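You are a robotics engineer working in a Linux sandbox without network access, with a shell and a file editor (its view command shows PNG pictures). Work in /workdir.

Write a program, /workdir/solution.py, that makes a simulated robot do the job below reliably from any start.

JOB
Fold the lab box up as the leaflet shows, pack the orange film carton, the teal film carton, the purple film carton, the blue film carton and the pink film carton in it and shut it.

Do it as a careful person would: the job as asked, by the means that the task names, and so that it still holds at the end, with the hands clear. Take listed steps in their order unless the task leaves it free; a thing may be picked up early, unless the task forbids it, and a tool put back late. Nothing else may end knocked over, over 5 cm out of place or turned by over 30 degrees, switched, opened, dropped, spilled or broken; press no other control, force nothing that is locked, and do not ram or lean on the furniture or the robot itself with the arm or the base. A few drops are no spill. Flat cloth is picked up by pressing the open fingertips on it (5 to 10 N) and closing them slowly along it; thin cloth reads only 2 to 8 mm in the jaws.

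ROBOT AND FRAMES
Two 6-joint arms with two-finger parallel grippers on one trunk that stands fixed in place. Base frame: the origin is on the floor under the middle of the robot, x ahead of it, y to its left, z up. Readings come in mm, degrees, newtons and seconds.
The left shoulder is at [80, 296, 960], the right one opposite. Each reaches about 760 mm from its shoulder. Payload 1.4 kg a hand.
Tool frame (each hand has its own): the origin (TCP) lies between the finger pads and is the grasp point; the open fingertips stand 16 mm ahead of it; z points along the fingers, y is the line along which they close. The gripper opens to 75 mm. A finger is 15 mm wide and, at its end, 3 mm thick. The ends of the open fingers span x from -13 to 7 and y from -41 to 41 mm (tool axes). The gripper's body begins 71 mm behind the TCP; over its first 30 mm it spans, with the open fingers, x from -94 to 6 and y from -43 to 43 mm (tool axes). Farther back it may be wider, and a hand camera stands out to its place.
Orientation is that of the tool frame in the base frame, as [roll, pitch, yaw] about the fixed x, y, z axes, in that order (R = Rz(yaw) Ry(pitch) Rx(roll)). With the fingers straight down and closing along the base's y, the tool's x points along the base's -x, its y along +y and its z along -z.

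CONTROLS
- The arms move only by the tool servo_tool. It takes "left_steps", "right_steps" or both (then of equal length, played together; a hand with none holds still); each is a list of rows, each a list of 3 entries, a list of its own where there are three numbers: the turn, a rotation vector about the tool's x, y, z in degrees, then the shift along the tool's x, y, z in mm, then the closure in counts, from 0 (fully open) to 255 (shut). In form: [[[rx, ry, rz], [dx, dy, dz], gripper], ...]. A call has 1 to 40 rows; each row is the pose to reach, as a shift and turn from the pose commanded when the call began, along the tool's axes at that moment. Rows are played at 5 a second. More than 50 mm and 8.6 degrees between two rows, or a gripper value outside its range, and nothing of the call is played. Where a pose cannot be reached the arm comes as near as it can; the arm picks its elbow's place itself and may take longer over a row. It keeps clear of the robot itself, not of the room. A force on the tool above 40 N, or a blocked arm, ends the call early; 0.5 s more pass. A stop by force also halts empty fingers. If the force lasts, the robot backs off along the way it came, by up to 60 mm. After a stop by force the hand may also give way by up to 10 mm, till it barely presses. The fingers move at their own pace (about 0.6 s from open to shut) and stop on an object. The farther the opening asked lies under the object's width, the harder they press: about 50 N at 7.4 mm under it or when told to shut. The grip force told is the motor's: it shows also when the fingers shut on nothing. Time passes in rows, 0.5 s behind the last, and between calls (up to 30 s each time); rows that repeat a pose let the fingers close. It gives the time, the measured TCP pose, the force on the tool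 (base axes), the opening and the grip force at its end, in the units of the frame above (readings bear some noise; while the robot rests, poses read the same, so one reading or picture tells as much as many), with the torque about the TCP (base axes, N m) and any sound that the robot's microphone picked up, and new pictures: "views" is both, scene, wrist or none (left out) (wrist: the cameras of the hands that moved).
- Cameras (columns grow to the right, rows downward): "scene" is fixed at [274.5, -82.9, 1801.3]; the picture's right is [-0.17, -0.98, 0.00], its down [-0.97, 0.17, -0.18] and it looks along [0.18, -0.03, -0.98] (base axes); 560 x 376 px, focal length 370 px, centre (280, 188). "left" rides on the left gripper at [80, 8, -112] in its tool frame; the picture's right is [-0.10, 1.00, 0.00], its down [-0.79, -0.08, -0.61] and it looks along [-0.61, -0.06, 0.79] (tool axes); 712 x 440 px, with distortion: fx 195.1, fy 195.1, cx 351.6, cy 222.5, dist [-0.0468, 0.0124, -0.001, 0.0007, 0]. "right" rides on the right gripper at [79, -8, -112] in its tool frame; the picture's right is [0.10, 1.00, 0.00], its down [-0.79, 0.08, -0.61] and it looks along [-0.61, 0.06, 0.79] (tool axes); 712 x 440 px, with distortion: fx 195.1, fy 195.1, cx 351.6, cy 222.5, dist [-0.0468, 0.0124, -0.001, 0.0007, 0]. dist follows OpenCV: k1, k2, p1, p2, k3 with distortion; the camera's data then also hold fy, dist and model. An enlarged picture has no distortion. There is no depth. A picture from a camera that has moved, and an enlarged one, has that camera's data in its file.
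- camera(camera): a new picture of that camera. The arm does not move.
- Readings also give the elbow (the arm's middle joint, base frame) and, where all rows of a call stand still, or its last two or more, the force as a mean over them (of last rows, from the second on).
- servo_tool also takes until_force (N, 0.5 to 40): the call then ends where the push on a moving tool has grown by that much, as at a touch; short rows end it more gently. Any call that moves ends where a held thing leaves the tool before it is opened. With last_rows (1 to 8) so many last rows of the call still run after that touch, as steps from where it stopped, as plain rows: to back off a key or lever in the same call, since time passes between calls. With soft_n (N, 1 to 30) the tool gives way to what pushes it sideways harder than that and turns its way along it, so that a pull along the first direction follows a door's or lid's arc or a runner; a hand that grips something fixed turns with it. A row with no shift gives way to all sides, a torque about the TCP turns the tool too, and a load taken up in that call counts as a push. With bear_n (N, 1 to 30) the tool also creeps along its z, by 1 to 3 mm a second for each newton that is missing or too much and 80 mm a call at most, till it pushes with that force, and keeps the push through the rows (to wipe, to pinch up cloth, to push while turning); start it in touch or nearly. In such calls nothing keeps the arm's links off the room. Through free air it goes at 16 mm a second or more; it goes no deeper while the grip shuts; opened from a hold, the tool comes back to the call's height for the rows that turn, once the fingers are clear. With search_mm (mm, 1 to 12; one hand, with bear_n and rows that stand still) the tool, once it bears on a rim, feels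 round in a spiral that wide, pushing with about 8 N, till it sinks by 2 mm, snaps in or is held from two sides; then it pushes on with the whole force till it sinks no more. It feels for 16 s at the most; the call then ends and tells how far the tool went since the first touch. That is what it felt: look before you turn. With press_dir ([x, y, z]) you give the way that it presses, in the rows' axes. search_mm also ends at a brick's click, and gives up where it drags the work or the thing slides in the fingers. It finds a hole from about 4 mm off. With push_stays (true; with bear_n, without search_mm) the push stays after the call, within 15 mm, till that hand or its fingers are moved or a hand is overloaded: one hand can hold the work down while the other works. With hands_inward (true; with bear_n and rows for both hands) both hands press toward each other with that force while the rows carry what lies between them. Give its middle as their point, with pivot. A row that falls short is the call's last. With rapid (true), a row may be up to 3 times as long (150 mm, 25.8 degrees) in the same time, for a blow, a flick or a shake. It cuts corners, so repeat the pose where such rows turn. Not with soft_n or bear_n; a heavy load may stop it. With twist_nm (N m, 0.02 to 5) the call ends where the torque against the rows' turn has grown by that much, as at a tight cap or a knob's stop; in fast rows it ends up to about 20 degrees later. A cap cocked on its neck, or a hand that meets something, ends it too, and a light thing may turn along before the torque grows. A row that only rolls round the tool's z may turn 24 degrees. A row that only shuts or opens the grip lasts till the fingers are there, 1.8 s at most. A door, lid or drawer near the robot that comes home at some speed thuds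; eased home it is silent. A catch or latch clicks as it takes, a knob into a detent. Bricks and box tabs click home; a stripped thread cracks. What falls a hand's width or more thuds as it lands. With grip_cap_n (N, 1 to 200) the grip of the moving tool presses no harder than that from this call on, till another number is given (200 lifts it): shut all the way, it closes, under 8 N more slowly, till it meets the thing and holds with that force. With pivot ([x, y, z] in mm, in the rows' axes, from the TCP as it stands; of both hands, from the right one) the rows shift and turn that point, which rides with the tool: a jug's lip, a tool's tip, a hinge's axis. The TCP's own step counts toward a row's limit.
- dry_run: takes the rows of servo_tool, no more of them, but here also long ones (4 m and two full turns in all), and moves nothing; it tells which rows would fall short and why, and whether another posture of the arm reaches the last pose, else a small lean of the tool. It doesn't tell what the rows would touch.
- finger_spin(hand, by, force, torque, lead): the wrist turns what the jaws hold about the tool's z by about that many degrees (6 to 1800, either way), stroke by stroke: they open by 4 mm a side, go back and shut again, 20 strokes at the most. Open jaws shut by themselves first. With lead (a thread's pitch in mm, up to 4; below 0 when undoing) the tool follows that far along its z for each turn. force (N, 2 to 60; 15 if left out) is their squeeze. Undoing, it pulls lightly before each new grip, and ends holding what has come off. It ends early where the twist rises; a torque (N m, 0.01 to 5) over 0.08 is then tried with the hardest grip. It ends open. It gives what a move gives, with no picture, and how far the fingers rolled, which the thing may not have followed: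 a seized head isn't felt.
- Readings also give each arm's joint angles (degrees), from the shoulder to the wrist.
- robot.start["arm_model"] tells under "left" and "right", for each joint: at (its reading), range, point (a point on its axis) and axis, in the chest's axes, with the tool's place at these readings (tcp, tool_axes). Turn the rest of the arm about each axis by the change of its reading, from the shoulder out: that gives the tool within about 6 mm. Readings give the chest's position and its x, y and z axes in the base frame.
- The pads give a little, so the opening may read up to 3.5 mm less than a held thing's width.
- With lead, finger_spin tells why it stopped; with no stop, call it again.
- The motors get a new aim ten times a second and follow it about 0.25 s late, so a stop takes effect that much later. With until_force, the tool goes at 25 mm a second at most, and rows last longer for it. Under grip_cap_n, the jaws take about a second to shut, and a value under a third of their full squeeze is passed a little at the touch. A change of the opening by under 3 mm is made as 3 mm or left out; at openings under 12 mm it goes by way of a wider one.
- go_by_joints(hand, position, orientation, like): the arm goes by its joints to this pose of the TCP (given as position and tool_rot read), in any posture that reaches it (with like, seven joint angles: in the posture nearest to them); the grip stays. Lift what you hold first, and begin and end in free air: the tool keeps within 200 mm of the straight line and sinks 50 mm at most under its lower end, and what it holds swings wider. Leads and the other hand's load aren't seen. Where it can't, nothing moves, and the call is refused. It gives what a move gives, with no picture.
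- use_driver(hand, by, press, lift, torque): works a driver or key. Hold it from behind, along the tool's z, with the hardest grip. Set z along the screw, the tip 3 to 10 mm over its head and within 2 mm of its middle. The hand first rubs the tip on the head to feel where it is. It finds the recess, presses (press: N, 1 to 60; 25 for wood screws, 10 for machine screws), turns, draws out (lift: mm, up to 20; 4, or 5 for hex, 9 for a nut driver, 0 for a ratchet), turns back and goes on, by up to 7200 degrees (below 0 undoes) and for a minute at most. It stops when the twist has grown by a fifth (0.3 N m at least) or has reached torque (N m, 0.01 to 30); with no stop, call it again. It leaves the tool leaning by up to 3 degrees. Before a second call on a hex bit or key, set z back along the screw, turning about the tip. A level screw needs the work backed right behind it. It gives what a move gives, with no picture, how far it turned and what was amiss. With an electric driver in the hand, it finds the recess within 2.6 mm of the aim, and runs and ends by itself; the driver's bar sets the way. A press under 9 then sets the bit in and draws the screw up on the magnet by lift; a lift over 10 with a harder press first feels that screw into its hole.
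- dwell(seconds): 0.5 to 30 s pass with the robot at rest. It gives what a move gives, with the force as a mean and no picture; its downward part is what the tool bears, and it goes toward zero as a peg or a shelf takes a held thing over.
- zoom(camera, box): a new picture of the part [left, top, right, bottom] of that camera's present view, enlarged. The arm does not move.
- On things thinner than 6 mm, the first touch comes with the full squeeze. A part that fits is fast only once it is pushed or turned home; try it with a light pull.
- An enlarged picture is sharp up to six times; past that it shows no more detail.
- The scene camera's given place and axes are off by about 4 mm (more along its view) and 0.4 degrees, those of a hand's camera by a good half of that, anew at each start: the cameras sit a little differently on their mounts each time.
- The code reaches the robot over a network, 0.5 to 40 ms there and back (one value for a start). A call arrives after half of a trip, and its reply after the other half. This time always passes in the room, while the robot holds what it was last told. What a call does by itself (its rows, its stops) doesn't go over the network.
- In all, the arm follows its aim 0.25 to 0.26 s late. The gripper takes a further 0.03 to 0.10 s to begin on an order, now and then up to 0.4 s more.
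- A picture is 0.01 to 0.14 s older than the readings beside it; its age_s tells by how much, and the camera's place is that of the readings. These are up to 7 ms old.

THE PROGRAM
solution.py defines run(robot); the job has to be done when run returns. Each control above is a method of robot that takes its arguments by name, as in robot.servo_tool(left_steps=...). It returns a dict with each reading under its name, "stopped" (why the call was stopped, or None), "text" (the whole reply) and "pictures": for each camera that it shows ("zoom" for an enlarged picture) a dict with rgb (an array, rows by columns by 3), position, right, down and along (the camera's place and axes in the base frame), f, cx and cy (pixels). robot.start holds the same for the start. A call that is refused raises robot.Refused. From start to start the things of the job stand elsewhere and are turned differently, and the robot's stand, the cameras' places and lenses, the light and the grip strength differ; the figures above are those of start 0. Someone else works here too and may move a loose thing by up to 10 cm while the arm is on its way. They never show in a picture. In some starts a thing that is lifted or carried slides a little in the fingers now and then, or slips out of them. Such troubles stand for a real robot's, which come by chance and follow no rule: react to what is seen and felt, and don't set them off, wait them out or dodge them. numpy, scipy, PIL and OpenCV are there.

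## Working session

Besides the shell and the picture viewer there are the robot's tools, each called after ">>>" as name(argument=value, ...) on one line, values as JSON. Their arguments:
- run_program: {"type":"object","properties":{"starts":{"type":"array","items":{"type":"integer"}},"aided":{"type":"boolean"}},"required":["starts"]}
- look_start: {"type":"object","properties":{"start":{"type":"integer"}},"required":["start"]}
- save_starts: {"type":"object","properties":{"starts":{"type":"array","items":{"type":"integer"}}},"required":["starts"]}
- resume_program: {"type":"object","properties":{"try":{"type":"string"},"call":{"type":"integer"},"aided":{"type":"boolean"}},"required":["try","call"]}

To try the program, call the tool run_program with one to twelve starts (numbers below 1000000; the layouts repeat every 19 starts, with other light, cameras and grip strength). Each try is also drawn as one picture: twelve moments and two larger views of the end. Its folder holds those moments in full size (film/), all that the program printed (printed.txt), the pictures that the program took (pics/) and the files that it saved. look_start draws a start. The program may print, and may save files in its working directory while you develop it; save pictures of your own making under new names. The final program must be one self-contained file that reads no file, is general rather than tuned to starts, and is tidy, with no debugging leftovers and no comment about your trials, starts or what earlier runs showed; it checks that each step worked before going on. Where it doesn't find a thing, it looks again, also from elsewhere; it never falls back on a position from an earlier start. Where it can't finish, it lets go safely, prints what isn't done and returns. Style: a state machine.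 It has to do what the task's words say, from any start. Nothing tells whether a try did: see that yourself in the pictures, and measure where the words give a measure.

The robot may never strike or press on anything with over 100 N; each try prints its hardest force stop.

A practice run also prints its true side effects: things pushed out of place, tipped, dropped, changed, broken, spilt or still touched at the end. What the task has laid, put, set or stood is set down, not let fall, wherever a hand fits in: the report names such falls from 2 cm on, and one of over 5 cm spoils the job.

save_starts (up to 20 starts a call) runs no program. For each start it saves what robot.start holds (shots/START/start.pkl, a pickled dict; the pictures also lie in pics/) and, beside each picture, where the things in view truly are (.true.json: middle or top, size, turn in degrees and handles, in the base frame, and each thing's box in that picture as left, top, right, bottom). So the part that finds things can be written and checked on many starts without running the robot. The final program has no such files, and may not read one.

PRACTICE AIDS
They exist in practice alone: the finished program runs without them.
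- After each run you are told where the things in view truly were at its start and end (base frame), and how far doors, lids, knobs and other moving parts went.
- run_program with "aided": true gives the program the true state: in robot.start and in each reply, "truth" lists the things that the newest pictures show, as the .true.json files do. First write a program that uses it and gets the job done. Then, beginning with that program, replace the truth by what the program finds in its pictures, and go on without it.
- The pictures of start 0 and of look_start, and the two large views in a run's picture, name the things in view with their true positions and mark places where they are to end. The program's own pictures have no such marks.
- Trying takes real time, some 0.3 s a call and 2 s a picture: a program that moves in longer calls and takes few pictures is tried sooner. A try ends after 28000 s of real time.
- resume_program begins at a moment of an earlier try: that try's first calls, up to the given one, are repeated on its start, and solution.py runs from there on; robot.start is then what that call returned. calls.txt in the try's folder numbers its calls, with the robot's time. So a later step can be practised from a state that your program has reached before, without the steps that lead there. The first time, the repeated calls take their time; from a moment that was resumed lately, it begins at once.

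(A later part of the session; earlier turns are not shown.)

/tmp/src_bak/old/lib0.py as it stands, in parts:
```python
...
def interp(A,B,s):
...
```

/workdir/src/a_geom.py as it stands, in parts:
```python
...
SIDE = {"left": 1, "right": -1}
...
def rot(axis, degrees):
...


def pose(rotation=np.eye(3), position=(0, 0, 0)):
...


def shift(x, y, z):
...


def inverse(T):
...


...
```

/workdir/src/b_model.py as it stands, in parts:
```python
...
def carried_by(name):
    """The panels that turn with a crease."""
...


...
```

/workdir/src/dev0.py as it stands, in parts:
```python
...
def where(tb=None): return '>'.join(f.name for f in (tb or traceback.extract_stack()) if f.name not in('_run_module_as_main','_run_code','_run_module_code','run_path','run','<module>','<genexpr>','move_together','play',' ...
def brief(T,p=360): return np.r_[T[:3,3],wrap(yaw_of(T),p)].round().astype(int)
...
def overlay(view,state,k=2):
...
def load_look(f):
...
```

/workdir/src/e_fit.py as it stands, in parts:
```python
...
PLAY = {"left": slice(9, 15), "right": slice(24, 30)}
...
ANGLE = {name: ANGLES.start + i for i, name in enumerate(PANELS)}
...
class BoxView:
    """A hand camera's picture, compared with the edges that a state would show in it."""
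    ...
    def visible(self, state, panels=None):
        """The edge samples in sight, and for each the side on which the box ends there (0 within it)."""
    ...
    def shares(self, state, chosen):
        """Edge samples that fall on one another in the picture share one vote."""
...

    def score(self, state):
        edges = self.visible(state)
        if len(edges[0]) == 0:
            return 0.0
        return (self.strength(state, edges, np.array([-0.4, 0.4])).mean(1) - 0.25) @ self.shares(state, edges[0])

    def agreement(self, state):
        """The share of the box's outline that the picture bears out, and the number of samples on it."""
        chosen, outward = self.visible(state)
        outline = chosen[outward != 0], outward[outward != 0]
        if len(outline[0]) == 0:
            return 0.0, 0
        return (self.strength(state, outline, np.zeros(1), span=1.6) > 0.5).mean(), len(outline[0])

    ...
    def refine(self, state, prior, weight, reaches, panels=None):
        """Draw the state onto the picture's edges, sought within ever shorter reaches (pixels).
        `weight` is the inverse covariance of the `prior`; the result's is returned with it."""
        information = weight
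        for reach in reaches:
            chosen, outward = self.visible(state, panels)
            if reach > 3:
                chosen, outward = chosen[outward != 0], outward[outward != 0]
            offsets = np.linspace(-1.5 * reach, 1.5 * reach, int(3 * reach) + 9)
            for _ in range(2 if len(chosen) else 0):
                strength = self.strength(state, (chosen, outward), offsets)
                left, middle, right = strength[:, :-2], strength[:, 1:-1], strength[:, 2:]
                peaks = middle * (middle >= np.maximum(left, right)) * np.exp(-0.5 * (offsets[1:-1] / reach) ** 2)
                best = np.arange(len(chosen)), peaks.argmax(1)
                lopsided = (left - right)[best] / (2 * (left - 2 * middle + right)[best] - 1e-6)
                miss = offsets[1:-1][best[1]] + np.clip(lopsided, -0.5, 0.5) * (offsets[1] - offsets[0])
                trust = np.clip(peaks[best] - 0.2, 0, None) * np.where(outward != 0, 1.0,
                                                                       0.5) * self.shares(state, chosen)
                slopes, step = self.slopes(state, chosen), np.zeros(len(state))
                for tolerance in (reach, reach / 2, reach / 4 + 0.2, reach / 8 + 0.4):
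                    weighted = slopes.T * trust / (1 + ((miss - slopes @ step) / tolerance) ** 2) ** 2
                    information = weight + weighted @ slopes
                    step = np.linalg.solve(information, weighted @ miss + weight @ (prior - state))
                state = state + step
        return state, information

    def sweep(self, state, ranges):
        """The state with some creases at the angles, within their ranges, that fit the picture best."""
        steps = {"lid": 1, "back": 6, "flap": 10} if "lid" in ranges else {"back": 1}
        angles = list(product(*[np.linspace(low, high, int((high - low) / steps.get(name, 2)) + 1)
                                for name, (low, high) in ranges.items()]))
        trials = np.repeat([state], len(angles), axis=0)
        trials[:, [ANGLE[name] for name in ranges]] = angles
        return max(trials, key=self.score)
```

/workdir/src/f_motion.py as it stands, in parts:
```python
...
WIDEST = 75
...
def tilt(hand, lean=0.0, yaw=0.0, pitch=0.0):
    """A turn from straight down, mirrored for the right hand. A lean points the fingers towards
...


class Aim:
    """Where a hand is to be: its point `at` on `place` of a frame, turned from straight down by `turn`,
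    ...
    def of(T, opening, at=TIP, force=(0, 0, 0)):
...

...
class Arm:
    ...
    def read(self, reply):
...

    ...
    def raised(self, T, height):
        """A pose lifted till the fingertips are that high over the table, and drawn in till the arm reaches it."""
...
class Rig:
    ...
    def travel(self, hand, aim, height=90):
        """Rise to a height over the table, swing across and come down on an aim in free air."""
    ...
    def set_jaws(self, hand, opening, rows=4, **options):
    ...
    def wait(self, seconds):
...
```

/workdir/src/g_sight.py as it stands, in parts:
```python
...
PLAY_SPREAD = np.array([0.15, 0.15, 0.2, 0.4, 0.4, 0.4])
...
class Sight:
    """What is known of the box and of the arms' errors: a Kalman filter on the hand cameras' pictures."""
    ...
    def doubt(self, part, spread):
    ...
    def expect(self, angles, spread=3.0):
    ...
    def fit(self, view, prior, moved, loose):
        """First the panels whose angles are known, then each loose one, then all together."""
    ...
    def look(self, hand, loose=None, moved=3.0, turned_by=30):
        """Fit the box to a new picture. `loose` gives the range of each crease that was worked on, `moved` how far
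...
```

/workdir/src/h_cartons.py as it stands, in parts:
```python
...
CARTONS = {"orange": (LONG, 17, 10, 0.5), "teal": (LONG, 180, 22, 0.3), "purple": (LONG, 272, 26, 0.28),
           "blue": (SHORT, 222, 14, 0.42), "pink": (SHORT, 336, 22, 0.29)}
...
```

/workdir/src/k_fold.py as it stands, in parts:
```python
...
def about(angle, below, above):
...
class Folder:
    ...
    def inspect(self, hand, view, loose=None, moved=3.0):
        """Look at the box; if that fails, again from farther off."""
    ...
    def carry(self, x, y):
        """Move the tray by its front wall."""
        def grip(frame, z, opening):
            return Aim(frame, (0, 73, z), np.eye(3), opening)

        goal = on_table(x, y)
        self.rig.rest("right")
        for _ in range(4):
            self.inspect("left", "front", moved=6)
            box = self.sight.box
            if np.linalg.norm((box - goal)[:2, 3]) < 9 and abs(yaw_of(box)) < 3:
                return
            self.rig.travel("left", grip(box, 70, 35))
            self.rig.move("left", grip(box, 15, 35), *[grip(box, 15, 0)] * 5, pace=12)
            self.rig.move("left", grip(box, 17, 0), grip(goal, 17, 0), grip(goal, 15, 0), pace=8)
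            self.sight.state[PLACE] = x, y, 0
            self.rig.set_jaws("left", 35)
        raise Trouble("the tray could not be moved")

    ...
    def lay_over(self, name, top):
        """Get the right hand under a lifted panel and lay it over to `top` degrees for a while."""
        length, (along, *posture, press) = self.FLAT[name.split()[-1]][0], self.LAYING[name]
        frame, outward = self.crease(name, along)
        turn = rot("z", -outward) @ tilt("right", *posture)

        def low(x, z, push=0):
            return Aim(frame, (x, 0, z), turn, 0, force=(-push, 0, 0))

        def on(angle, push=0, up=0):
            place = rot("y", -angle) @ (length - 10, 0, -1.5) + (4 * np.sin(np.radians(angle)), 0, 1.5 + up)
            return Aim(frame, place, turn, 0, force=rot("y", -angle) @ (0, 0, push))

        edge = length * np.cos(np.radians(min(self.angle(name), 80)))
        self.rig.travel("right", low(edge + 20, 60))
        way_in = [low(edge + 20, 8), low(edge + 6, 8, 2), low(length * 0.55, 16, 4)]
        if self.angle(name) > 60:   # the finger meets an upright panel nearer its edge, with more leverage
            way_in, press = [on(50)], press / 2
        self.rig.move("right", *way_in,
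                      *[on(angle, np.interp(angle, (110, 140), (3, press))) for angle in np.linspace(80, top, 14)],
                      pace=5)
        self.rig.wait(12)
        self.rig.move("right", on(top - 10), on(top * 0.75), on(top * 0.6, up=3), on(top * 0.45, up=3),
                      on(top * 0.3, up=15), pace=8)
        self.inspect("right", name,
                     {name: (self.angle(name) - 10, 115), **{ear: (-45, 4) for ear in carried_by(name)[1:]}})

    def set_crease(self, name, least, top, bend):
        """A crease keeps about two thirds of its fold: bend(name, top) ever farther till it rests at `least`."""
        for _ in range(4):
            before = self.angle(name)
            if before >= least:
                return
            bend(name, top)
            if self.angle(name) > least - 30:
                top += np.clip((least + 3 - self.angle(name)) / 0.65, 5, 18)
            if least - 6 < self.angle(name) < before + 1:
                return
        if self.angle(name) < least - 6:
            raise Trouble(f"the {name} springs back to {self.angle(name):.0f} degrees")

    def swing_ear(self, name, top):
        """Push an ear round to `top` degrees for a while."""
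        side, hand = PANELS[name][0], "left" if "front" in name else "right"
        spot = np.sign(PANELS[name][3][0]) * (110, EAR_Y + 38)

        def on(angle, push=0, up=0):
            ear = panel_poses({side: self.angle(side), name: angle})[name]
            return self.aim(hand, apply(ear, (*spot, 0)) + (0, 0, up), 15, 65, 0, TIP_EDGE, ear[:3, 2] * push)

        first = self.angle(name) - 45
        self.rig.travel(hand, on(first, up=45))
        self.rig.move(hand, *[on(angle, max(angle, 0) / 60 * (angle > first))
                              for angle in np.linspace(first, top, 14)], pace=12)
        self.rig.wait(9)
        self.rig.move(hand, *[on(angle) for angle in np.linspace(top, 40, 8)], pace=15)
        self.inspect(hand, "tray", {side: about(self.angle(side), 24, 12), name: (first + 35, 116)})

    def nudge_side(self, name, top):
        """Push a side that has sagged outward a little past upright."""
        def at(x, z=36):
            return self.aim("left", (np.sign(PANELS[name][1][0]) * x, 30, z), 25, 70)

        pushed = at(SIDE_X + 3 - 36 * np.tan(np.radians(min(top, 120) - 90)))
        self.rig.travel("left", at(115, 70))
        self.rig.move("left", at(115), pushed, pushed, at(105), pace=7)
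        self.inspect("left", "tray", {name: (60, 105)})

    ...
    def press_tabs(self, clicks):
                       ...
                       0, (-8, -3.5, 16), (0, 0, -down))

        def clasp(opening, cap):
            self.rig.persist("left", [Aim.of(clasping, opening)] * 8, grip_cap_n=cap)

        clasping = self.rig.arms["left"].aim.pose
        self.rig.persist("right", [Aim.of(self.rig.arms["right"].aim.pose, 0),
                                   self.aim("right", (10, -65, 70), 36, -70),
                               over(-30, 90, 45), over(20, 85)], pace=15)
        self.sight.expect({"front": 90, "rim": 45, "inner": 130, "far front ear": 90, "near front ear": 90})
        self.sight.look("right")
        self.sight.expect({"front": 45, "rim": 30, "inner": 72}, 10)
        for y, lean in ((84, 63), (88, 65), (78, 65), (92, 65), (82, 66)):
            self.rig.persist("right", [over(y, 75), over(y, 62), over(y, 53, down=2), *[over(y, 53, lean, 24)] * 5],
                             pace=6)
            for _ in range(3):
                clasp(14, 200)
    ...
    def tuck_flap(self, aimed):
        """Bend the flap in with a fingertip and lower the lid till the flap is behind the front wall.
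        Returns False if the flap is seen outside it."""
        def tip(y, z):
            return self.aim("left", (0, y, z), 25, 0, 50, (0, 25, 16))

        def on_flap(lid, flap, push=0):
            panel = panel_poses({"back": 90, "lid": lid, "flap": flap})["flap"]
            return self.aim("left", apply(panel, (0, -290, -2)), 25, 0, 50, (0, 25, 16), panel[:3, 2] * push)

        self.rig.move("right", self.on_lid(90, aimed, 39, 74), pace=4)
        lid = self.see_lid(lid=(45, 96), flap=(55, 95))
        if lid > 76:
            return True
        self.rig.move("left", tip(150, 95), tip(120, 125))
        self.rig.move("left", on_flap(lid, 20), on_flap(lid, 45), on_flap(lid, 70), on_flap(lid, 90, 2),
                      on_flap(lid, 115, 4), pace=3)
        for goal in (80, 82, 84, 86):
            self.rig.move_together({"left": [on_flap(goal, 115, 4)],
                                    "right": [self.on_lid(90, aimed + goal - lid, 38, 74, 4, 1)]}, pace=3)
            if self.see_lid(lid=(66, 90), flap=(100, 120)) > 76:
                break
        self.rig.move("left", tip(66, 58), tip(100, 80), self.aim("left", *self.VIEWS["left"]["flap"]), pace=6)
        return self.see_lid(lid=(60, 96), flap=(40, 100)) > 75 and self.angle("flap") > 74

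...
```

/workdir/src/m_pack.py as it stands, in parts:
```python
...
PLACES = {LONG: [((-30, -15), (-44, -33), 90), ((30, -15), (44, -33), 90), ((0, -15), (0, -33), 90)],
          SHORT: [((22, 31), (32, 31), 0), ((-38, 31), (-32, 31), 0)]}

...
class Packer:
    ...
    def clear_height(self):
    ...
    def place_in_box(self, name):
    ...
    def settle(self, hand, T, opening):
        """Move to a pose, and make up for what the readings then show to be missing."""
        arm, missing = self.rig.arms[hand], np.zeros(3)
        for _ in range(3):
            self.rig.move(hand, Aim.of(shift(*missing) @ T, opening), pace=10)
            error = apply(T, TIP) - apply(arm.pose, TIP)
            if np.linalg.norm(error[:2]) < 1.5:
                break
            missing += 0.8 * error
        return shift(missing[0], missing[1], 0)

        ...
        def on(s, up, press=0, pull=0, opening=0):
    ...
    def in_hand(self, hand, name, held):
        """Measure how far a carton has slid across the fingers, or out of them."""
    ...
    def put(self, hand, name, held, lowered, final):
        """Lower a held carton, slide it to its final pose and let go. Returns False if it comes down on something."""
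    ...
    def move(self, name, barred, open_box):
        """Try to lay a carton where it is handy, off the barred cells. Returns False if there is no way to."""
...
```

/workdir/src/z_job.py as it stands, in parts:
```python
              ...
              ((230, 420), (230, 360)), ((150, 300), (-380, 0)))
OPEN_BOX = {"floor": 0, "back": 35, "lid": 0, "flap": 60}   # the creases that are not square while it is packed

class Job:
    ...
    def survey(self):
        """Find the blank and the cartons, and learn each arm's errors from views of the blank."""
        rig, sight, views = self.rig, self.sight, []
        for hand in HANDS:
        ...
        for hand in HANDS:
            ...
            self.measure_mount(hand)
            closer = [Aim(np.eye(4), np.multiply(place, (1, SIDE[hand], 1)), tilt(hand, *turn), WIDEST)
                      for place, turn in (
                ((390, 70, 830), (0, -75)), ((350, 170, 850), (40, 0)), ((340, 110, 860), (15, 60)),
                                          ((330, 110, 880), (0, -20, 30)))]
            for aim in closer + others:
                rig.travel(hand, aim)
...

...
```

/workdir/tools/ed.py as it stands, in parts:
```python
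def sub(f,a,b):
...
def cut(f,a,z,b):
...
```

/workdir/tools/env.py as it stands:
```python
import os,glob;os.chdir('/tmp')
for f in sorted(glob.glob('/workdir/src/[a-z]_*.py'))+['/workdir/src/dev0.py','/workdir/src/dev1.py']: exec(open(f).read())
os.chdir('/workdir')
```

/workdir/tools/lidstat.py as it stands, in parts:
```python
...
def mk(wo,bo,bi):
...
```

```bash
cd /workdir && cat > tools/loosestat.py <<'E'
exec(open('/workdir/tools/lidstat.py').read().split('V=eval')[0])
V=eval(sys.argv[2]);res=[]
fs=sorted(glob.glob('runs/13[35]_*/look_*.pkl'))
for f in fs[int(sys.argv[1])::2]:
    d=pickle.load(open(f,'rb'))
    a=d['args'][0]
    if 'see_lid' in d['where'] or not d['ang'] or not a or not a[0]: continue
    v,d=load_look(f);loose=a[0];out=[]
    for var in V:
        BoxView.score=mk(*var);s=Sight.__new__(Sight);s.state,s.covariance=d['prior'].copy(),d['cov'].copy()
        s.doubt(PLAY[d['hand']],PLAY_SPREAD*.6)
        for name,(low,high) in loose.items(): s.expect({name:(low+high)/2},(high-low)/2)
        out.append(s.fit(v,s.state,3,loose)[2])
    for n in loose:
        if n in d['ang']: res.append([f,n,d['ang'][n]]+[st[ANGLE[n]] for st in out])
pickle.dump(res,open('view/loose%s.pkl'%sys.argv[1],'wb'))
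E
V='[(1,.25,.25),(2,.5,.25)]'; (timeout 560 python3 tools/loosestat.py 0 "$V" & timeout 560 python3 tools/loosestat.py 1 "$V"; wait)
python3 - <<'E'
import pickle,numpy as np;np.set_printoptions(suppress=True,linewidth=150)
res=sorted(pickle.load(open('view/loose0.pkl','rb'))+pickle.load(open('view/loose1.pkl','rb')))
A=np.array([r[2:] for r in res]);E=abs(A[:,1:]-A[:,:1]);print(len(A),(E>4).sum(0),(E>8).sum(0))
for r,a,e in zip(res,A,E):
    if abs(e[0]-e[1])>3: print(r[0][5:-4].replace('start','').replace('look_',''),r[1],a.round())
E
```

```text
1057 [69 73] [15 16]
133_200/299 far side [87. 96. 89.]
133_208/254 far side [87. 96. 88.]
133_208/331 near side [87. 87. 91.]
133_210/331 near front ear [-12. -13. -17.]
133_210/331 near side [ 87.  87. 100.]
135_205/291 near back ear [-12. -11.  -1.]
135_205/291 near front ear [-12. -14. -17.]
135_205/291 near side [ 87.  87. 100.]
135_213/250 far side [88. 96. 89.]
135_216/306 near side [87. 87. 95.]
135_223/301 near back ear [-12.  -2. -13.]
135_224/319 near front ear [-13. -14. -17.]
135_224/319 near side [87. 87. 98.]
135_225/351 near side [86. 86. 99.]
```

```bash
cd /workdir && cat src/[a-z]_*.py > view/final_v2_untested.py && python3 - <<'E'
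exec(open('/workdir/tools/ed.py').read())
cut('e_fit.py','    def score','    def agreement','''    def score(self, state, printed):
        """How well the edges show. Where print is in sight, which looks like edges, the outline counts for more."""
        chosen, outward = edges = self.visible(state)
        if len(chosen) == 0:
            return 0.0
        strength = self.strength(state, edges, np.array([-0.4, 0.4])).mean(1)
        return np.where(printed & (outward != 0), 2 * strength - 1, strength - 0.25) @ self.shares(state, chosen)

''')
sub('e_fit.py','return max(trials, key=self.score)','return max(trials, key=lambda trial: self.score(trial, "lid" in ranges))')
sub('e_fit.py','''                trust = np.clip(peaks[best] - 0.2, 0, None) * np.where(outward != 0, 1.0,
                                                                       0.5) * self.shares(state, chosen)
''','''                trust = (np.clip(peaks[best] - 0.2, 0, None) * np.where(outward != 0, 1.0, 0.5)
                         * self.shares(state, chosen))
''')
sub('k_fold.py','''        if lid > 76:
            return True''','''        if lid > 73:
            return True''')
cut('k_fold.py','''        self.rig.move("right", *way_in,''','    def set_crease','''        way_over = [on(angle, np.interp(angle, (110, 140), (3, press))) for angle in np.linspace(80, top, 14)]
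        try:
            self.rig.move("right", *way_in, *way_over, pace=5)
            self.rig.wait(12)
            self.rig.move("right", on(top - 10), on(top * 0.75), on(top * 0.6, up=3), on(top * 0.45, up=3),
                          on(top * 0.3, up=15), pace=8)
        finally:
            self.inspect("right", name,
                         {name: (self.angle(name) - 10, 115), **{ear: (-45, 4) for ear in carried_by(name)[1:]}})

''')
cut('k_fold.py','''        self.rig.move(hand, *[on(angle, max(angle, 0) / 60''','    def nudge_side','''        try:
            self.rig.move(hand, *[on(angle, max(angle, 0) / 60 * (angle > first))
                                  for angle in np.linspace(first, top, 14)], pace=12)
            self.rig.wait(9)
            self.rig.move(hand, *[on(angle) for angle in np.linspace(top, 40, 8)], pace=15)
        finally:
            self.inspect(hand, "tray", {side: about(self.angle(side), 24, 12), name: (first + 35, 116)})

''')
sub('k_fold.py','''*[grip(box, 15, 0)] * 5, pace=12)
''','''*[grip(box, 15, 0)] * 7, pace=12, grip_cap_n=18)
''')
sub('k_fold.py','self.rig.set_jaws("left", 35)','self.rig.set_jaws("left", 35, grip_cap_n=200)')
sub('m_pack.py','''        for _ in range(3):
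            self.rig.travel(hand, Aim.of(self.rig.arms[hand].raised(self.place_in_box(name)[0] @ turn @ inverse(held),
                                                                    90), 0), self.clear_height())
            self.sight.look(hand)
            held = self.in_hand(hand, name, held)
            if self.put(hand, name, held, *[place @ turn for place in self.place_in_box(name)]):
''','''        for frontward in (0, 5, 9):
            over = self.rig.arms[hand].raised(self.place_in_box(name)[0] @ turn @ inverse(held), 90)
            self.rig.travel(hand, Aim.of(over, 0), self.clear_height())
            self.sight.look(hand)
            held, (lowered, final) = self.in_hand(hand, name, held), self.place_in_box(name)
            if self.put(hand, name, held, shift(0, frontward, 0) @ lowered @ turn, final @ turn):
''')
sub('m_pack.py','SHORT: [((22, 31), (32, 31), 0), ((-38, 31), (-32, 31), 0)]','SHORT: [((22, 33), (32, 31), 0), ((-38, 33), (-32, 31), 0)]')
sub('k_fold.py','''                               over(-30, 90, 45), over(20, 85)], pace=15)''','''                                   over(-30, 90, 45), over(20, 85)], pace=15)''')
cut('z_job.py','''            closer = [Aim''','''            for aim in closer + others''','''            closer = [Aim(np.eye(4), np.multiply(place, (1, SIDE[hand], 1)), tilt(hand, *turn), WIDEST)
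                      for place, turn in CLOSE_VIEWS]
''')
sub('z_job.py','''OPEN_BOX = ''','''# The left hand's places and turns for close views of the blank.
CLOSE_VIEWS = (((390, 70, 830), (0, -75)), ((350, 170, 850), (40, 0)),
               ((340, 110, 860), (15, 60)), ((330, 110, 880), (0, -20, 30)))
OPEN_BOX = ''')
E
grep -n "\.score" src/[a-z]_*.py src/dev*.py | cut -c1-150; python3 tools/pm.py 135_213 -33 -27
```

```text
src/e_fit.py:163:        return max(trials, key=lambda trial: self.score(trial, "lid" in ranges))
```

```bash
cd /workdir && python3 - <<'E'
exec(open('/workdir/tools/env.py').read())
ims=[]
for f in sorted(glob.glob('runs/135_start213/look_8[2-5]*.pkl')):
    v,d=load_look(f)
    T=lambda n:pose(rot('z',d['things'][n]['yaw']-180),d['things'][n]['centre'])
    print(f[-8:],[(n,brief(inverse(T('lab box'))@T(n+' film carton'),180).tolist()) for n in CARTONS if n+' film carton' in d['things']])
    ims.append(overlay(v,d['state'],2)[200:620,450:950,::-1])
cv2.imwrite('view/m.png',np.hstack(ims[:3]))
E
```

```text
_821.pkl [('orange', [-44, -33, 16, -89]), ('teal', [43, -33, 16, -89]), ('purple', [-1, -27, 16, -90]), ('blue', [36, 33, 20, 0]), ('pink', [206, -249, 17, 89])]
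_835.pkl [('orange', [-44, -33, 16, -89]), ('teal', [43, -33, 16, -89]), ('purple', [-1, -27, 16, -90]), ('blue', [36, 33, 20, 0]), ('pink', [-38, 29, 93, 1])]
_844.pkl [('orange', [-44, -33, 16, -89]), ('teal', [43, -33, 16, -89]), ('purple', [-1, -27, 16, -90]), ('blue', [36, 33, 20, 0]), ('pink', [-36, 27, 92, 0])]
_853.pkl [('orange', [-44, -33, 16, -89]), ('teal', [43, -33, 16, -89]), ('purple', [-1, -27, 16, -90]), ('blue', [36, 33, 20, 0]), ('pink', [-39, 27, 90, 0])]
```

View /workdir/view/m.png

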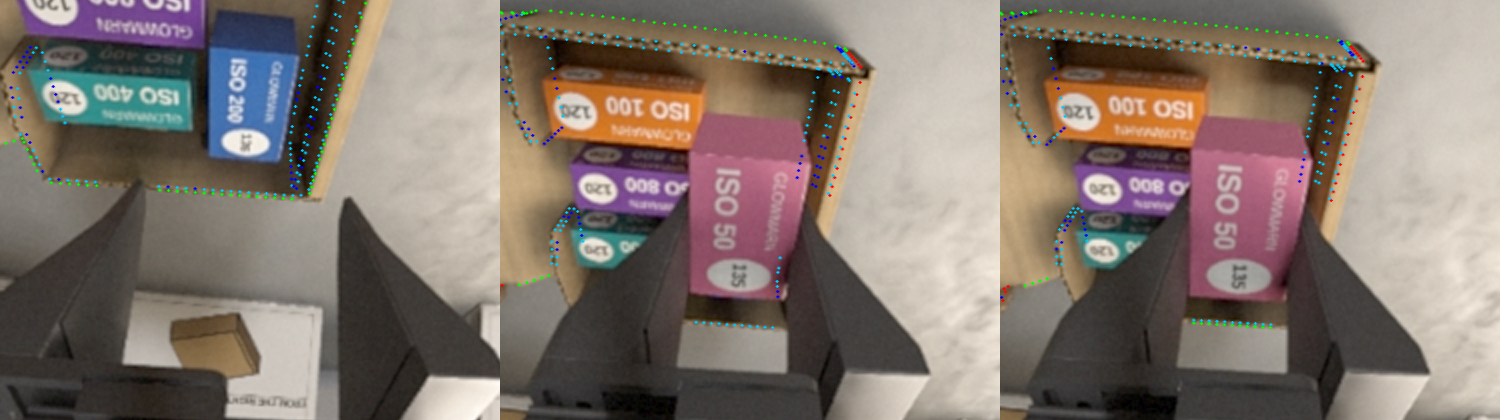

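```bash
cd /workdir && python3 tools/wrap.py; ./mk 'FATAL=False;PICKS=40' && python3 tools/dry.py full 3 2>&1 | tail -3 | cut -c1-300
```

```text
     crease_lid>carry>inspect>travel>_play {'BOX': 1}
     pack>pack>pick>approach>travel>_play {'BOX': 1}
[(-360, 245, 293), (-320, 245, 293), (-240, 233, 471), (-200, 226, 486), (-160, 230, 502), (-120, 217, 489), (-80, 219, 492), (-40, 312, 540), (0, 232, 538), (40, 232, 535), (80, 321, 521), (120, 315, 439), (160, 318, 431), (200, 317, 431), (240, 314, 441), (280, 321, 429), (320, 319, 429), (360, 31
```

>>> run_program(starts=[226,227,228,229,230,231,232,233,234,235,236,237], aided=true)

```text
start 226: the program ran to its end; ended at 1954 s after 880 calls; force stops 0; side effects: none; picture: runs/136_start226/film.png
truly, at the start (base frame, mm): lab box middle [349.0, 66.0, 741.0], turned -173.0 degrees; orange film carton middle [577.0, 150.0, 754.0], turned -70.0 degrees; lab box inside top [349.0, 64.0, 743.0], turned -173.0 degrees; teal film carton middle [582.0, 30.0, 754.0], turned -99.0 degrees; purple film carton middle [520.0, 49.0, 754.0], turned -84.0 degrees; blue film carton middle [550.0, -120.0, 758.0], turned -85.0 degrees; pink film carton middle [518.0, -232.0, 758.0], turned 179.0 degrees; lab box front wall middle [337.0, 166.0, 741.0], turned to -0.0 degrees (shut 90.0, open 0.0); lab box wall top middle [334.0, 193.0, 741.0], turned to -0.0 degrees (shut 90.0, open 0.0); lab box inner wall middle [330.0, 220.0, 741.0], turned to 0.0 degrees (shut 90.0, open 0.0); lab box left front ear middle [441.0, 180.0, 741.0], turned to -0.0 degrees (shut 90.0, open 0.0); lab box right front ear middle [232.0, 155.0, 741.0], turned to -0.0 degrees (shut 90.0, open 0.0); lab box left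 side middle [454.0, 79.0, 741.0], turned to -0.0 degrees (shut 90.0, open 0.0); lab box right side middle [244.0, 53.0, 741.0], turned to -0.0 degrees (shut 90.0, open 0.0); lab box back wall middle [361.0, -34.0, 741.0], turned to -0.0 degrees (shut 90.0, open 0.0); lab box left back ear middle [466.0, -21.0, 741.0], turned to 0.0 degrees (shut 90.0, open 0.0)
truly, at the end (base frame, mm): lab box middle [346.0, 29.0, 741.0], turned -179.0 degrees; lab box inside top [346.0, 27.0, 743.0], turned -179.0 degrees; lab box wall top middle [346.0, 103.0, 790.0], turned to 89.6 degrees (shut 90.0, open 0.0); yellow-dotted cap middle [315.0, 475.0, 746.0], turned 90.0 degrees; lab box front wall middle [346.0, 106.0, 766.0], turned to 89.4 degrees (shut 90.0, open 0.0); lab box right front ear middle [293.0, 102.0, 766.0], turned to 89.6 degrees (shut 90.0, open 0.0); lab box inner wall middle [346.0, 99.0, 766.0], turned to 89.6 degrees (shut 90.0, open 0.0); blue-dotted cap middle [410.0, 475.0, 746.0], turned 90.0 degrees; lab box back wall middle [347.0, -48.0, 766.0], turned to 87.5 degrees (shut 90.0, open 0.0); green-taped lens middle [315.0, 565.0, 773.0], turned -105.0 degrees; lab box lid middle [346.0, 22.0, 787.0], turned to 94.2 degrees (shut 90.0, open 0.0); green-dotted cap middle [220.0, 535.0, 746.0], turned 90.0 degrees; lab box left back ear middle [402.0, -44.0, 766.0], turned to 90.0 degrees (shut 90.0, open 0.0); lab box right side middle [265.0, 28.0, 766.0], turned to 89.6 degrees (shut 90.0, open 0.0); lab box right lid wing middle [269.0, 24.0, 769.0], turned to 90.0 degrees (shut 90.0, open 0.0); lab box left side middle [428.0, 30.0, 766.0], turned to 89.6 degrees (shut 90.0, open 0.0)
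truly, parts that move: lab box front wall turns from 90 (shut) to 0 (open) degrees: -0 at the start, -0.1 to 90.6 on the way, 89.4 at the end; lab box wall top turns from 90 (shut) to 0 (open) degrees: -0 at the start, -2.1 to 91.1 on the way, 89.6 at the end; lab box inner wall turns from 90 (shut) to 0 (open) degrees: 0 at the start, 0 to 130.6 on the way, 89.6 at the end; lab box left front ear turns from 90 (shut) to 0 (open) degrees: -0 at the start, -35 to 139.9 on the way, 89.6 at the end; lab box right front ear turns from 90 (shut) to 0 (open) degrees: -0 at the start, -27.5 to 145.8 on the way, 89.6 at the end; lab box left side turns from 90 (shut) to 0 (open) degrees: -0 at the start, -0 to 148.4 on the way, 89.6 at the end; lab box right side turns from 90 (shut) to 0 (open) degrees: -0 at the start, -0 to 146 on the way, 89.6 at the end; lab box back wall turns from 90 (shut) to 0 (open) degrees: -0 at the start, -0.2 to 90.5 on the way, 87.5 at the end
The box is folded, packed and shut.

start 227: the program ran to its end; ended at 1987 s after 891 calls; force stops 1, the hardest at 40 N; side effects: none; picture: runs/136_start227/film.png
truly, at the start (base frame, mm): lab box middle [350.0, -60.0, 741.0], turned 163.0 degrees; orange film carton middle [502.0, 275.0, 754.0], turned 11.0 degrees; lab box inside top [349.0, -61.0, 743.0], turned 163.0 degrees; teal film carton middle [492.0, 148.0, 754.0], turned -36.0 degrees; purple film carton middle [585.0, -269.0, 754.0], turned -175.0 degrees; blue film carton middle [547.0, -58.0, 758.0], turned -26.0 degrees; pink film carton middle [540.0, -156.0, 758.0], turned -168.0 degrees; lab box right front ear middle [278.0, 69.0, 741.0], turned to -0.0 degrees (shut 90.0, open 0.0); lab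 box inner wall middle [395.0, 89.0, 741.0], turned to 0.0 degrees (shut 90.0, open 0.0); lab box wall top middle [387.0, 63.0, 741.0], turned to -0.0 degrees (shut 90.0, open 0.0); lab box front wall middle [379.0, 37.0, 741.0], turned to -0.0 degrees (shut 90.0, open 0.0); lab box right side middle [249.0, -29.0, 741.0], turned to -0.0 degrees (shut 90.0, open 0.0); lab box left front ear middle [480.0, 8.0, 741.0], turned to -0.0 degrees (shut 90.0, open 0.0); lab box lid flap middle [267.0, -335.0, 741.0], turned to 0.0 degrees (shut 90.0, open 0.0); lab box left side middle [451.0, -90.0, 741.0], turned to 0.0 degrees (shut 90.0, open 0.0); lab box right back ear middle [220.0, -125.0, 741.0], turned to 0.0 degrees (shut 90.0, open 0.0)
truly, at the end (base frame, mm): lab box middle [349.0, 22.0, 741.0], turned -179.0 degrees; lab box inside top [349.0, 20.0, 743.0], turned -179.0 degrees; lab box wall top middle [348.0, 96.0, 789.0], turned to 92.3 degrees (shut 90.0, open 0.0); yellow-dotted cap middle [315.0, 475.0, 746.0], turned 90.0 degrees; lab box front wall middle [348.0, 99.0, 766.0], turned to 89.4 degrees (shut 90.0, open 0.0); lab box inner wall middle [348.0, 92.0, 766.0], turned to 86.9 degrees (shut 90.0, open 0.0); blue-dotted cap middle [410.0, 475.0, 746.0], turned 90.0 degrees; lab box back wall middle [350.0, -55.0, 766.0], turned to 87.5 degrees (shut 90.0, open 0.0); green-taped lens middle [315.0, 565.0, 773.0], turned -105.0 degrees; lab box left back ear middle [404.0, -51.0, 766.0], turned to 89.4 degrees (shut 90.0, open 0.0); green-dotted cap middle [220.0, 535.0, 746.0], turned 90.0 degrees; lab box lid middle [349.0, 15.0, 786.0], turned to 95.1 degrees (shut 90.0, open 0.0); lab box right side middle [267.0, 21.0, 766.0], turned to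 89.7 degrees (shut 90.0, open 0.0); lab box right lid wing middle [272.0, 16.0, 768.0], turned to 89.2 degrees (shut 90.0, open 0.0); lab box left side middle [430.0, 23.0, 766.0], turned to 89.7 degrees (shut 90.0, open 0.0); grey lens cup middle [220.0, 625.0, 750.0], turned 90.0 degrees
truly, parts that move: lab box right front ear turns from 90 (shut) to 0 (open) degrees: -0 at the start, -25.5 to 145.3 on the way, 89.6 at the end; lab box inner wall turns from 90 (shut) to 0 (open) degrees: 0 at the start, 0 to 110.7 on the way, 86.9 at the end; lab box wall top turns from 90 (shut) to 0 (open) degrees: -0 at the start, -1.8 to 97.5 on the way, 92.3 at the end; lab box front wall turns from 90 (shut) to 0 (open) degrees: -0 at the start, -0.1 to 90.5 on the way, 89.4 at the end; lab box right side turns from 90 (shut) to 0 (open) degrees: -0 at the start, -0 to 145.3 on the way, 89.7 at the end; lab box left front ear turns from 90 (shut) to 0 (open) degrees: -0 at the start, -28.3 to 141.8 on the way, 89.6 at the end; lab box lid flap turns from 90 (shut) to 0 (open) degrees: 0 at the start, 0 to 107.3 on the way, 84.5 at the end; lab box left side turns from 90 (shut) to 0 (open) degrees: 0 at the start, 0 to 146.8 on the way, 89.7 at the end
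The box is folded, packed and shut.

start 228: the program ran to its end; ended at 1913 s after 865 calls; force stops 1, the hardest at 40 N; side effects: none; picture: runs/136_start228/film.png
truly, at the start (base frame, mm): lab box middle [394.0, 88.0, 741.0], turned 159.0 degrees; orange film carton middle [564.0, 309.0, 754.0], turned -103.0 degrees; lab box inside top [393.0, 86.0, 743.0], turned 159.0 degrees; teal film carton middle [631.0, 189.0, 754.0], turned -91.0 degrees; purple film carton middle [604.0, 58.0, 754.0], turned 5.0 degrees; blue film carton middle [562.0, -58.0, 758.0], turned 20.0 degrees; pink film carton middle [727.0, -180.0, 758.0], turned 44.0 degrees; lab box right front ear middle [333.0, 222.0, 741.0], turned to -0.0 degrees (shut 90.0, open 0.0); lab box right side middle [296.0, 126.0, 741.0], turned to -0.0 degrees (shut 90.0, open 0.0); lab box front wall middle [431.0, 182.0, 741.0], turned to -0.0 degrees (shut 90.0, open 0.0); lab box wall top middle [441.0, 207.0, 741.0], turned to -0.0 degrees (shut 90.0, open 0.0); lab box inner wall middle [450.0, 232.0, 741.0], turned to 0.0 degrees (shut 90.0, open 0.0); lab box right back ear middle [259.0, 33.0, 741.0], turned to 0.0 degrees (shut 90.0, open 0.0); lab box left front ear middle [530.0, 145.0, 741.0], turned to -0.0 degrees (shut 90.0, open 0.0); lab box back wall middle [357.0, -6.0, 741.0], turned to -0.0 degrees (shut 90.0, open 0.0); lab box left side middle [493.0, 49.0, 741.0], turned to -0.0 degrees (shut 90.0, open 0.0)
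truly, at the end (base frame, mm): lab box middle [346.0, 24.0, 741.0], turned -178.0 degrees; lab box inside top [346.0, 22.0, 743.0], turned -178.0 degrees; lab box wall top middle [343.0, 98.0, 790.0], turned to 89.5 degrees (shut 90.0, open 0.0); lab box front wall middle [343.0, 101.0, 766.0], turned to 89.4 degrees (shut 90.0, open 0.0); lab box inner wall middle [344.0, 94.0, 766.0], turned to 89.6 degrees (shut 90.0, open 0.0); lab box back wall middle [348.0, -53.0, 766.0], turned to 87.5 degrees (shut 90.0, open 0.0); yellow-dotted cap middle [415.0, 525.0, 746.0], turned 90.0 degrees; lab box left back ear middle [402.0, -48.0, 766.0], turned to 89.5 degrees (shut 90.0, open 0.0); lab box lid middle [346.0, 17.0, 786.0], turned to 95.1 degrees (shut 90.0, open 0.0); lab box right side middle [264.0, 22.0, 766.0], turned to 89.7 degrees (shut 90.0, open 0.0); lab box right lid wing middle [269.0, 17.0, 768.0], turned to 89.7 degrees (shut 90.0, open 0.0); lab box left side middle [427.0, 26.0, 766.0], turned to 89.7 degrees (shut 90.0, open 0.0); blue-dotted cap middle [510.0, 525.0, 746.0], turned 90.0 degrees; green-taped lens middle [415.0, 615.0, 773.0], turned -105.0 degrees; white-taped lens middle [515.0, 615.0, 776.0], turned -95.0 degrees; grey lens cup middle [320.0, 675.0, 750.0], turned 90.0 degrees
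truly, parts that move: lab box right front ear turns from 90 (shut) to 0 (open) degrees: -0 at the start, -27.9 to 143.5 on the way, 89.6 at the end; lab box right side turns from 90 (shut) to 0 (open) degrees: -0 at the start, -0 to 146.5 on the way, 89.7 at the end; lab box front wall turns from 90 (shut) to 0 (open) degrees: -0 at the start, -0.1 to 90.6 on the way, 89.4 at the end; lab box wall top turns from 90 (shut) to 0 (open) degrees: -0 at the start, -0.5 to 90.9 on the way, 89.5 at the end; lab box inner wall turns from 90 (shut) to 0 (open) degrees: 0 at the start, 0 to 128.9 on the way, 89.6 at the end; lab box right back ear turns from 90 (shut) to 0 (open) degrees: 0 at the start, -27.9 to 150.4 on the way, 89.4 at the end; lab box left front ear turns from 90 (shut) to 0 (open) degrees: -0 at the start, -27.9 to 141 on the way, 89.6 at the end; lab box back wall turns from 90 (shut) to 0 (open) degrees: -0 at the start, -1 to 90.5 on the way, 87.5 at the end
The box is folded, packed and shut.

start 229: the program ran to its end; ended at 1894 s after 868 calls; force stops 0; side effects: none; picture: runs/136_start229/film.png
truly, at the start (base frame, mm): lab box middle [362.0, -31.0, 741.0], turned 170.0 degrees; orange film carton middle [397.0, 204.0, 754.0], turned -136.0 degrees; lab box inside top [362.0, -33.0, 743.0], turned 170.0 degrees; teal film carton middle [584.0, 69.0, 754.0], turned 102.0 degrees; purple film carton middle [585.0, -30.0, 754.0], turned -62.0 degrees; blue film carton middle [531.0, -116.0, 758.0], turned -18.0 degrees; pink film carton middle [530.0, -267.0, 758.0], turned 175.0 degrees; lab box right front ear middle [276.0, 88.0, 741.0], turned to -0.0 degrees (shut 90.0, open 0.0); lab box front wall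 middle [380.0, 68.0, 741.0], turned to -0.0 degrees (shut 90.0, open 0.0); lab box wall top middle [384.0, 95.0, 741.0], turned to -0.0 degrees (shut 90.0, open 0.0); lab box inner wall middle [389.0, 121.0, 741.0], turned to 0.0 degrees (shut 90.0, open 0.0); lab box right side middle [258.0, -13.0, 741.0], turned to -0.0 degrees (shut 90.0, open 0.0); lab box left front ear middle [484.0, 51.0, 741.0], turned to -0.0 degrees (shut 90.0, open 0.0); lab box lid flap middle [313.0, -314.0, 741.0], turned to 0.0 degrees (shut 90.0, open 0.0); lab box left side middle [466.0, -50.0, 741.0], turned to -0.0 degrees (shut 90.0, open 0.0); lab box right back ear middle [241.0, -112.0, 741.0], turned to 0.0 degrees (shut 90.0, open 0.0)
truly, at the end (base frame, mm): lab box middle [351.0, 26.0, 741.0], turned -178.0 degrees; lab box inside top [351.0, 24.0, 743.0], turned -178.0 degrees; yellow-dotted cap middle [365.0, 425.0, 746.0], turned 90.0 degrees; lab box wall top middle [349.0, 100.0, 789.0], turned to 91.3 degrees (shut 90.0, open 0.0); lab box front wall middle [349.0, 103.0, 766.0], turned to 89.4 degrees (shut 90.0, open 0.0); blue-dotted cap middle [460.0, 425.0, 746.0], turned 90.0 degrees; green-dotted cap middle [270.0, 485.0, 746.0], turned 90.0 degrees; lab box inner wall middle [349.0, 96.0, 766.0], turned to 87.9 degrees (shut 90.0, open 0.0); green-taped lens middle [365.0, 515.0, 773.0], turned -105.0 degrees; white-taped lens middle [465.0, 515.0, 776.0], turned -95.0 degrees; lab box back wall middle [353.0, -52.0, 766.0], turned to 87.5 degrees (shut 90.0, open 0.0); lab box left back ear middle [408.0, -46.0, 766.0], turned to 89.8 degrees (shut 90.0, open 0.0); lab box lid middle [351.0, 19.0, 787.0], turned to 94.6 degrees (shut 90.0, open 0.0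); lab box right side middle [269.0, 24.0, 766.0], turned to 89.7 degrees (shut 90.0, open 0.0); lab box right lid wing middle [274.0, 19.0, 768.0], turned to 90.0 degrees (shut 90.0, open 0.0); grey lens cup middle [270.0, 575.0, 750.0], turned 90.0 degrees
truly, parts that move: lab box right front ear turns from 90 (shut) to 0 (open) degrees: -0 at the start, -25.4 to 148.1 on the way, 89.6 at the end; lab box front wall turns from 90 (shut) to 0 (open) degrees: -0 at the start, -0.1 to 90.6 on the way, 89.4 at the end; lab box wall top turns from 90 (shut) to 0 (open) degrees: -0 at the start, -0.4 to 92.8 on the way, 91.3 at the end; lab box inner wall turns from 90 (shut) to 0 (open) degrees: 0 at the start, 0 to 127.4 on the way, 87.9 at the end; lab box right side turns from 90 (shut) to 0 (open) degrees: -0 at the start, -0 to 145.2 on the way, 89.7 at the end; lab box left front ear turns from 90 (shut) to 0 (open) degrees: -0 at the start, -28 to 139.7 on the way, 89.6 at the end; lab box lid flap turns from 90 (shut) to 0 (open) degrees: 0 at the start, 0 to 111.3 on the way, 85 at the end; lab box left side turns from 90 (shut) to 0 (open) degrees: -0 at the start, -0 to 146.7 on the way, 89.5 at the end
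The box is folded, packed and shut.

start 230: the program ran to its end; ended at 1957 s after 904 calls; force stops 0; side effects: none; picture: runs/136_start230/film.png
truly, at the start (base frame, mm): lab box middle [422.0, -67.0, 741.0], turned 167.0 degrees; orange film carton middle [570.0, 229.0, 754.0], turned -51.0 degrees; lab box inside top [422.0, -69.0, 743.0], turned 167.0 degrees; teal film carton middle [655.0, 147.0, 754.0], turned 85.0 degrees; purple film carton middle [631.0, 18.0, 754.0], turned 16.0 degrees; blue film carton middle [610.0, -171.0, 758.0], turned -50.0 degrees; pink film carton middle [720.0, -283.0, 758.0], turned -173.0 degrees; green-dotted cap middle [320.0, 485.0, 746.0], turned 90.0 degrees; green-taped lens middle [415.0, 515.0, 773.0], turned -105.0 degrees; grey lens cup middle [320.0, 575.0, 750.0], turned 90.0 degrees; lab box lid flap middle [358.0, -347.0, 741.0], turned to 0.0 degrees (shut 90.0, open 0.0); yellow-dotted cap middle [415.0, 425.0, 746.0], turned 90.0 degrees; blue-taped lens middle [415.0, 610.0, 769.0], turned -80.0 degrees; white-taped lens middle [515.0, 515.0, 776.0], turned -95.0 degrees; blue-dotted cap middle [510.0, 425.0, 746.0], turned 90.0 degrees; lab box lid middle [379.0, -258.0, 741.0], turned to 0.0 degrees (shut 90.0, open 0.0)
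truly, at the end (base frame, mm): lab box middle [345.0, 21.0, 741.0], turned -179.0 degrees; lab box inside top [346.0, 19.0, 743.0], turned -179.0 degrees; yellow-dotted cap middle [415.0, 425.0, 746.0], turned 90.0 degrees; lab box wall top middle [344.0, 95.0, 790.0], turned to 78.6 degrees (shut 90.0, open 0.0); lab box front wall middle [344.0, 98.0, 766.0], turned to 89.5 degrees (shut 90.0, open 0.0); lab box inner wall middle [344.0, 91.0, 767.0], turned to 100.4 degrees (shut 90.0, open 0.0); lab box lid flap middle [344.0, 86.0, 763.0], turned to 85.3 degrees (shut 90.0, open 0.0); green-taped lens middle [415.0, 515.0, 773.0], turned -105.0 degrees; blue-dotted cap middle [510.0, 425.0, 746.0], turned 90.0 degrees; lab box back wall middle [347.0, -56.0, 766.0], turned to 88.1 degrees (shut 90.0, open 0.0); lab box left back ear middle [402.0, -50.0, 766.0], turned to 90.4 degrees (shut 90.0, open 0.0); lab box lid middle [346.0, 14.0, 786.0], turned to 94.5 degrees (shut 90.0, open 0.0); white-taped lens middle [515.0, 515.0, 776.0], turned -95.0 degrees; grey lens cup middle [320.0, 575.0, 750.0], turned 90.0 degrees; lab box right side middle [264.0, 19.0, 766.0], turned to 89.7 degrees (shut 90.0, open 0.0); lab box right lid wing middle [268.0, 15.0, 768.0], turned to 88.4 degrees (shut 90.0, open 0.0)
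truly, parts that move: lab box lid flap turns from 90 (shut) to 0 (open) degrees: 0 at the start, 0 to 109.1 on the way, 85.3 at the end; lab box lid turns from 90 (shut) to 0 (open) degrees: 0 at the start, -22 to 94.5 on the way, 94.5 at the end; lab box right front ear turns from 90 (shut) to 0 (open) degrees: -0 at the start, -21.9 to 144.3 on the way, 89.6 at the end; lab box inner wall turns from 90 (shut) to 0 (open) degrees: 0 at the start, 0 to 129.7 on the way, 100.4 at the end; lab box right lid wing turns from 90 (shut) to 0 (open) degrees: 0 at the start, 0 to 148.5 on the way, 88.4 at the end; lab box right back ear turns from 90 (shut) to 0 (open) degrees: 0 at the start, -21.9 to 152.3 on the way, 90.5 at the end; lab box back wall turns from 90 (shut) to 0 (open) degrees: -0 at the start, -0.1 to 90.5 on the way, 88.1 at the end; lab box left lid wing turns from 90 (shut) to 0 (open) degrees: 0 at the start, 0 to 153.5 on the way, 90.9 at the end
The box is folded, packed and shut.

start 231: the program ran to its end; ended at 2087 s after 967 calls; force stops 0; side effects: none; picture: runs/136_start231/film.png
truly, at the start (base frame, mm): lab box middle [376.0, -61.0, 741.0], turned 152.0 degrees; orange film carton middle [604.0, 83.0, 754.0], turned 18.0 degrees; lab box inside top [376.0, -63.0, 743.0], turned 152.0 degrees; teal film carton middle [483.0, 250.0, 754.0], turned 126.0 degrees; purple film carton middle [548.0, -154.0, 754.0], turned 103.0 degrees; blue film carton middle [506.0, -279.0, 758.0], turned -110.0 degrees; pink film carton middle [624.0, -52.0, 758.0], turned 89.0 degrees; lab box right front ear middle [331.0, 79.0, 741.0], turned to -0.0 degrees (shut 90.0, open 0.0); lab box right side middle [283.0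, -12.0, 741.0], turned to 0.0 degrees (shut 90.0, open 0.0); lab box front wall middle [423.0, 28.0, 741.0], turned to -0.0 degrees (shut 90.0, open 0.0); lab box wall top middle [436.0, 52.0, 741.0], turned to -0.0 degrees (shut 90.0, open 0.0); lab box inner wall middle [449.0, 76.0, 741.0], turned to 0.0 degrees (shut 90.0, open 0.0); lab box right back ear middle [236.0, -101.0, 741.0], turned to 0.0 degrees (shut 90.0, open 0.0); lab box left front ear middle [517.0, -20.0, 741.0], turned to -0.0 degrees (shut 90.0, open 0.0); lab box lid flap middle [242.0, -315.0, 741.0], turned to 0.0 degrees (shut 90.0, open 0.0); lab box back wall middle [329.0, -150.0, 741.0], turned to -0.0 degrees (shut 90.0, open 0.0)
truly, at the end (base frame, mm): lab box middle [346.0, 20.0, 741.0], turned -180.0 degrees; lab box inside top [346.0, 18.0, 743.0], turned -180.0 degrees; yellow-dotted cap middle [365.0, 425.0, 746.0], turned 90.0 degrees; lab box wall top middle [346.0, 94.0, 789.0], turned to 91.2 degrees (shut 90.0, open 0.0); blue-dotted cap middle [460.0, 425.0, 746.0], turned 90.0 degrees; green-dotted cap middle [270.0, 485.0, 746.0], turned 90.0 degrees; lab box front wall middle [346.0, 97.0, 766.0], turned to 89.4 degrees (shut 90.0, open 0.0); lab box right front ear middle [293.0, 93.0, 766.0], turned to 89.6 degrees (shut 90.0, open 0.0); lab box inner wall middle [346.0, 90.0, 766.0], turned to 88.0 degrees (shut 90.0, open 0.0); lab box back wall middle [346.0, -57.0, 766.0], turned to 87.6 degrees (shut 90.0, open 0.0); white-taped lens middle [465.0, 515.0, 776.0], turned -95.0 degrees; lab box left back ear middle [401.0, -53.0, 766.0], turned to 90.0 degrees (shut 90.0, open 0.0); lab box lid middle [346.0, 13.0, 787.0], turned to 94.4 degrees (shut 90.0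, open 0.0); lab box right side middle [264.0, 20.0, 766.0], turned to 89.7 degrees (shut 90.0, open 0.0); lab box right lid wing middle [269.0, 15.0, 769.0], turned to 89.9 degrees (shut 90.0, open 0.0); lab box left side middle [427.0, 20.0, 766.0], turned to 89.7 degrees (shut 90.0, open 0.0)
truly, parts that move: lab box right front ear turns from 90 (shut) to 0 (open) degrees: -0 at the start, -24.9 to 144.2 on the way, 89.6 at the end; lab box right side turns from 90 (shut) to 0 (open) degrees: 0 at the start, 0 to 145.1 on the way, 89.7 at the end; lab box front wall turns from 90 (shut) to 0 (open) degrees: -0 at the start, -0.1 to 90.6 on the way, 89.4 at the end; lab box wall top turns from 90 (shut) to 0 (open) degrees: -0 at the start, -0.5 to 92.6 on the way, 91.2 at the end; lab box inner wall turns from 90 (shut) to 0 (open) degrees: 0 at the start, 0 to 124.3 on the way, 88 at the end; lab box right back ear turns from 90 (shut) to 0 (open) degrees: 0 at the start, -24.9 to 155.9 on the way, 90.1 at the end; lab box left front ear turns from 90 (shut) to 0 (open) degrees: -0 at the start, -27.4 to 139.2 on the way, 89.6 at the end; lab box lid flap turns from 90 (shut) to 0 (open) degrees: 0 at the start, 0 to 113.1 on the way, 85.3 at the end
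The box is folded, packed and shut.

start 232: the program ran to its end; ended at 1989 s after 906 calls; force stops 0; side effects: none; picture: runs/136_start232/film.png
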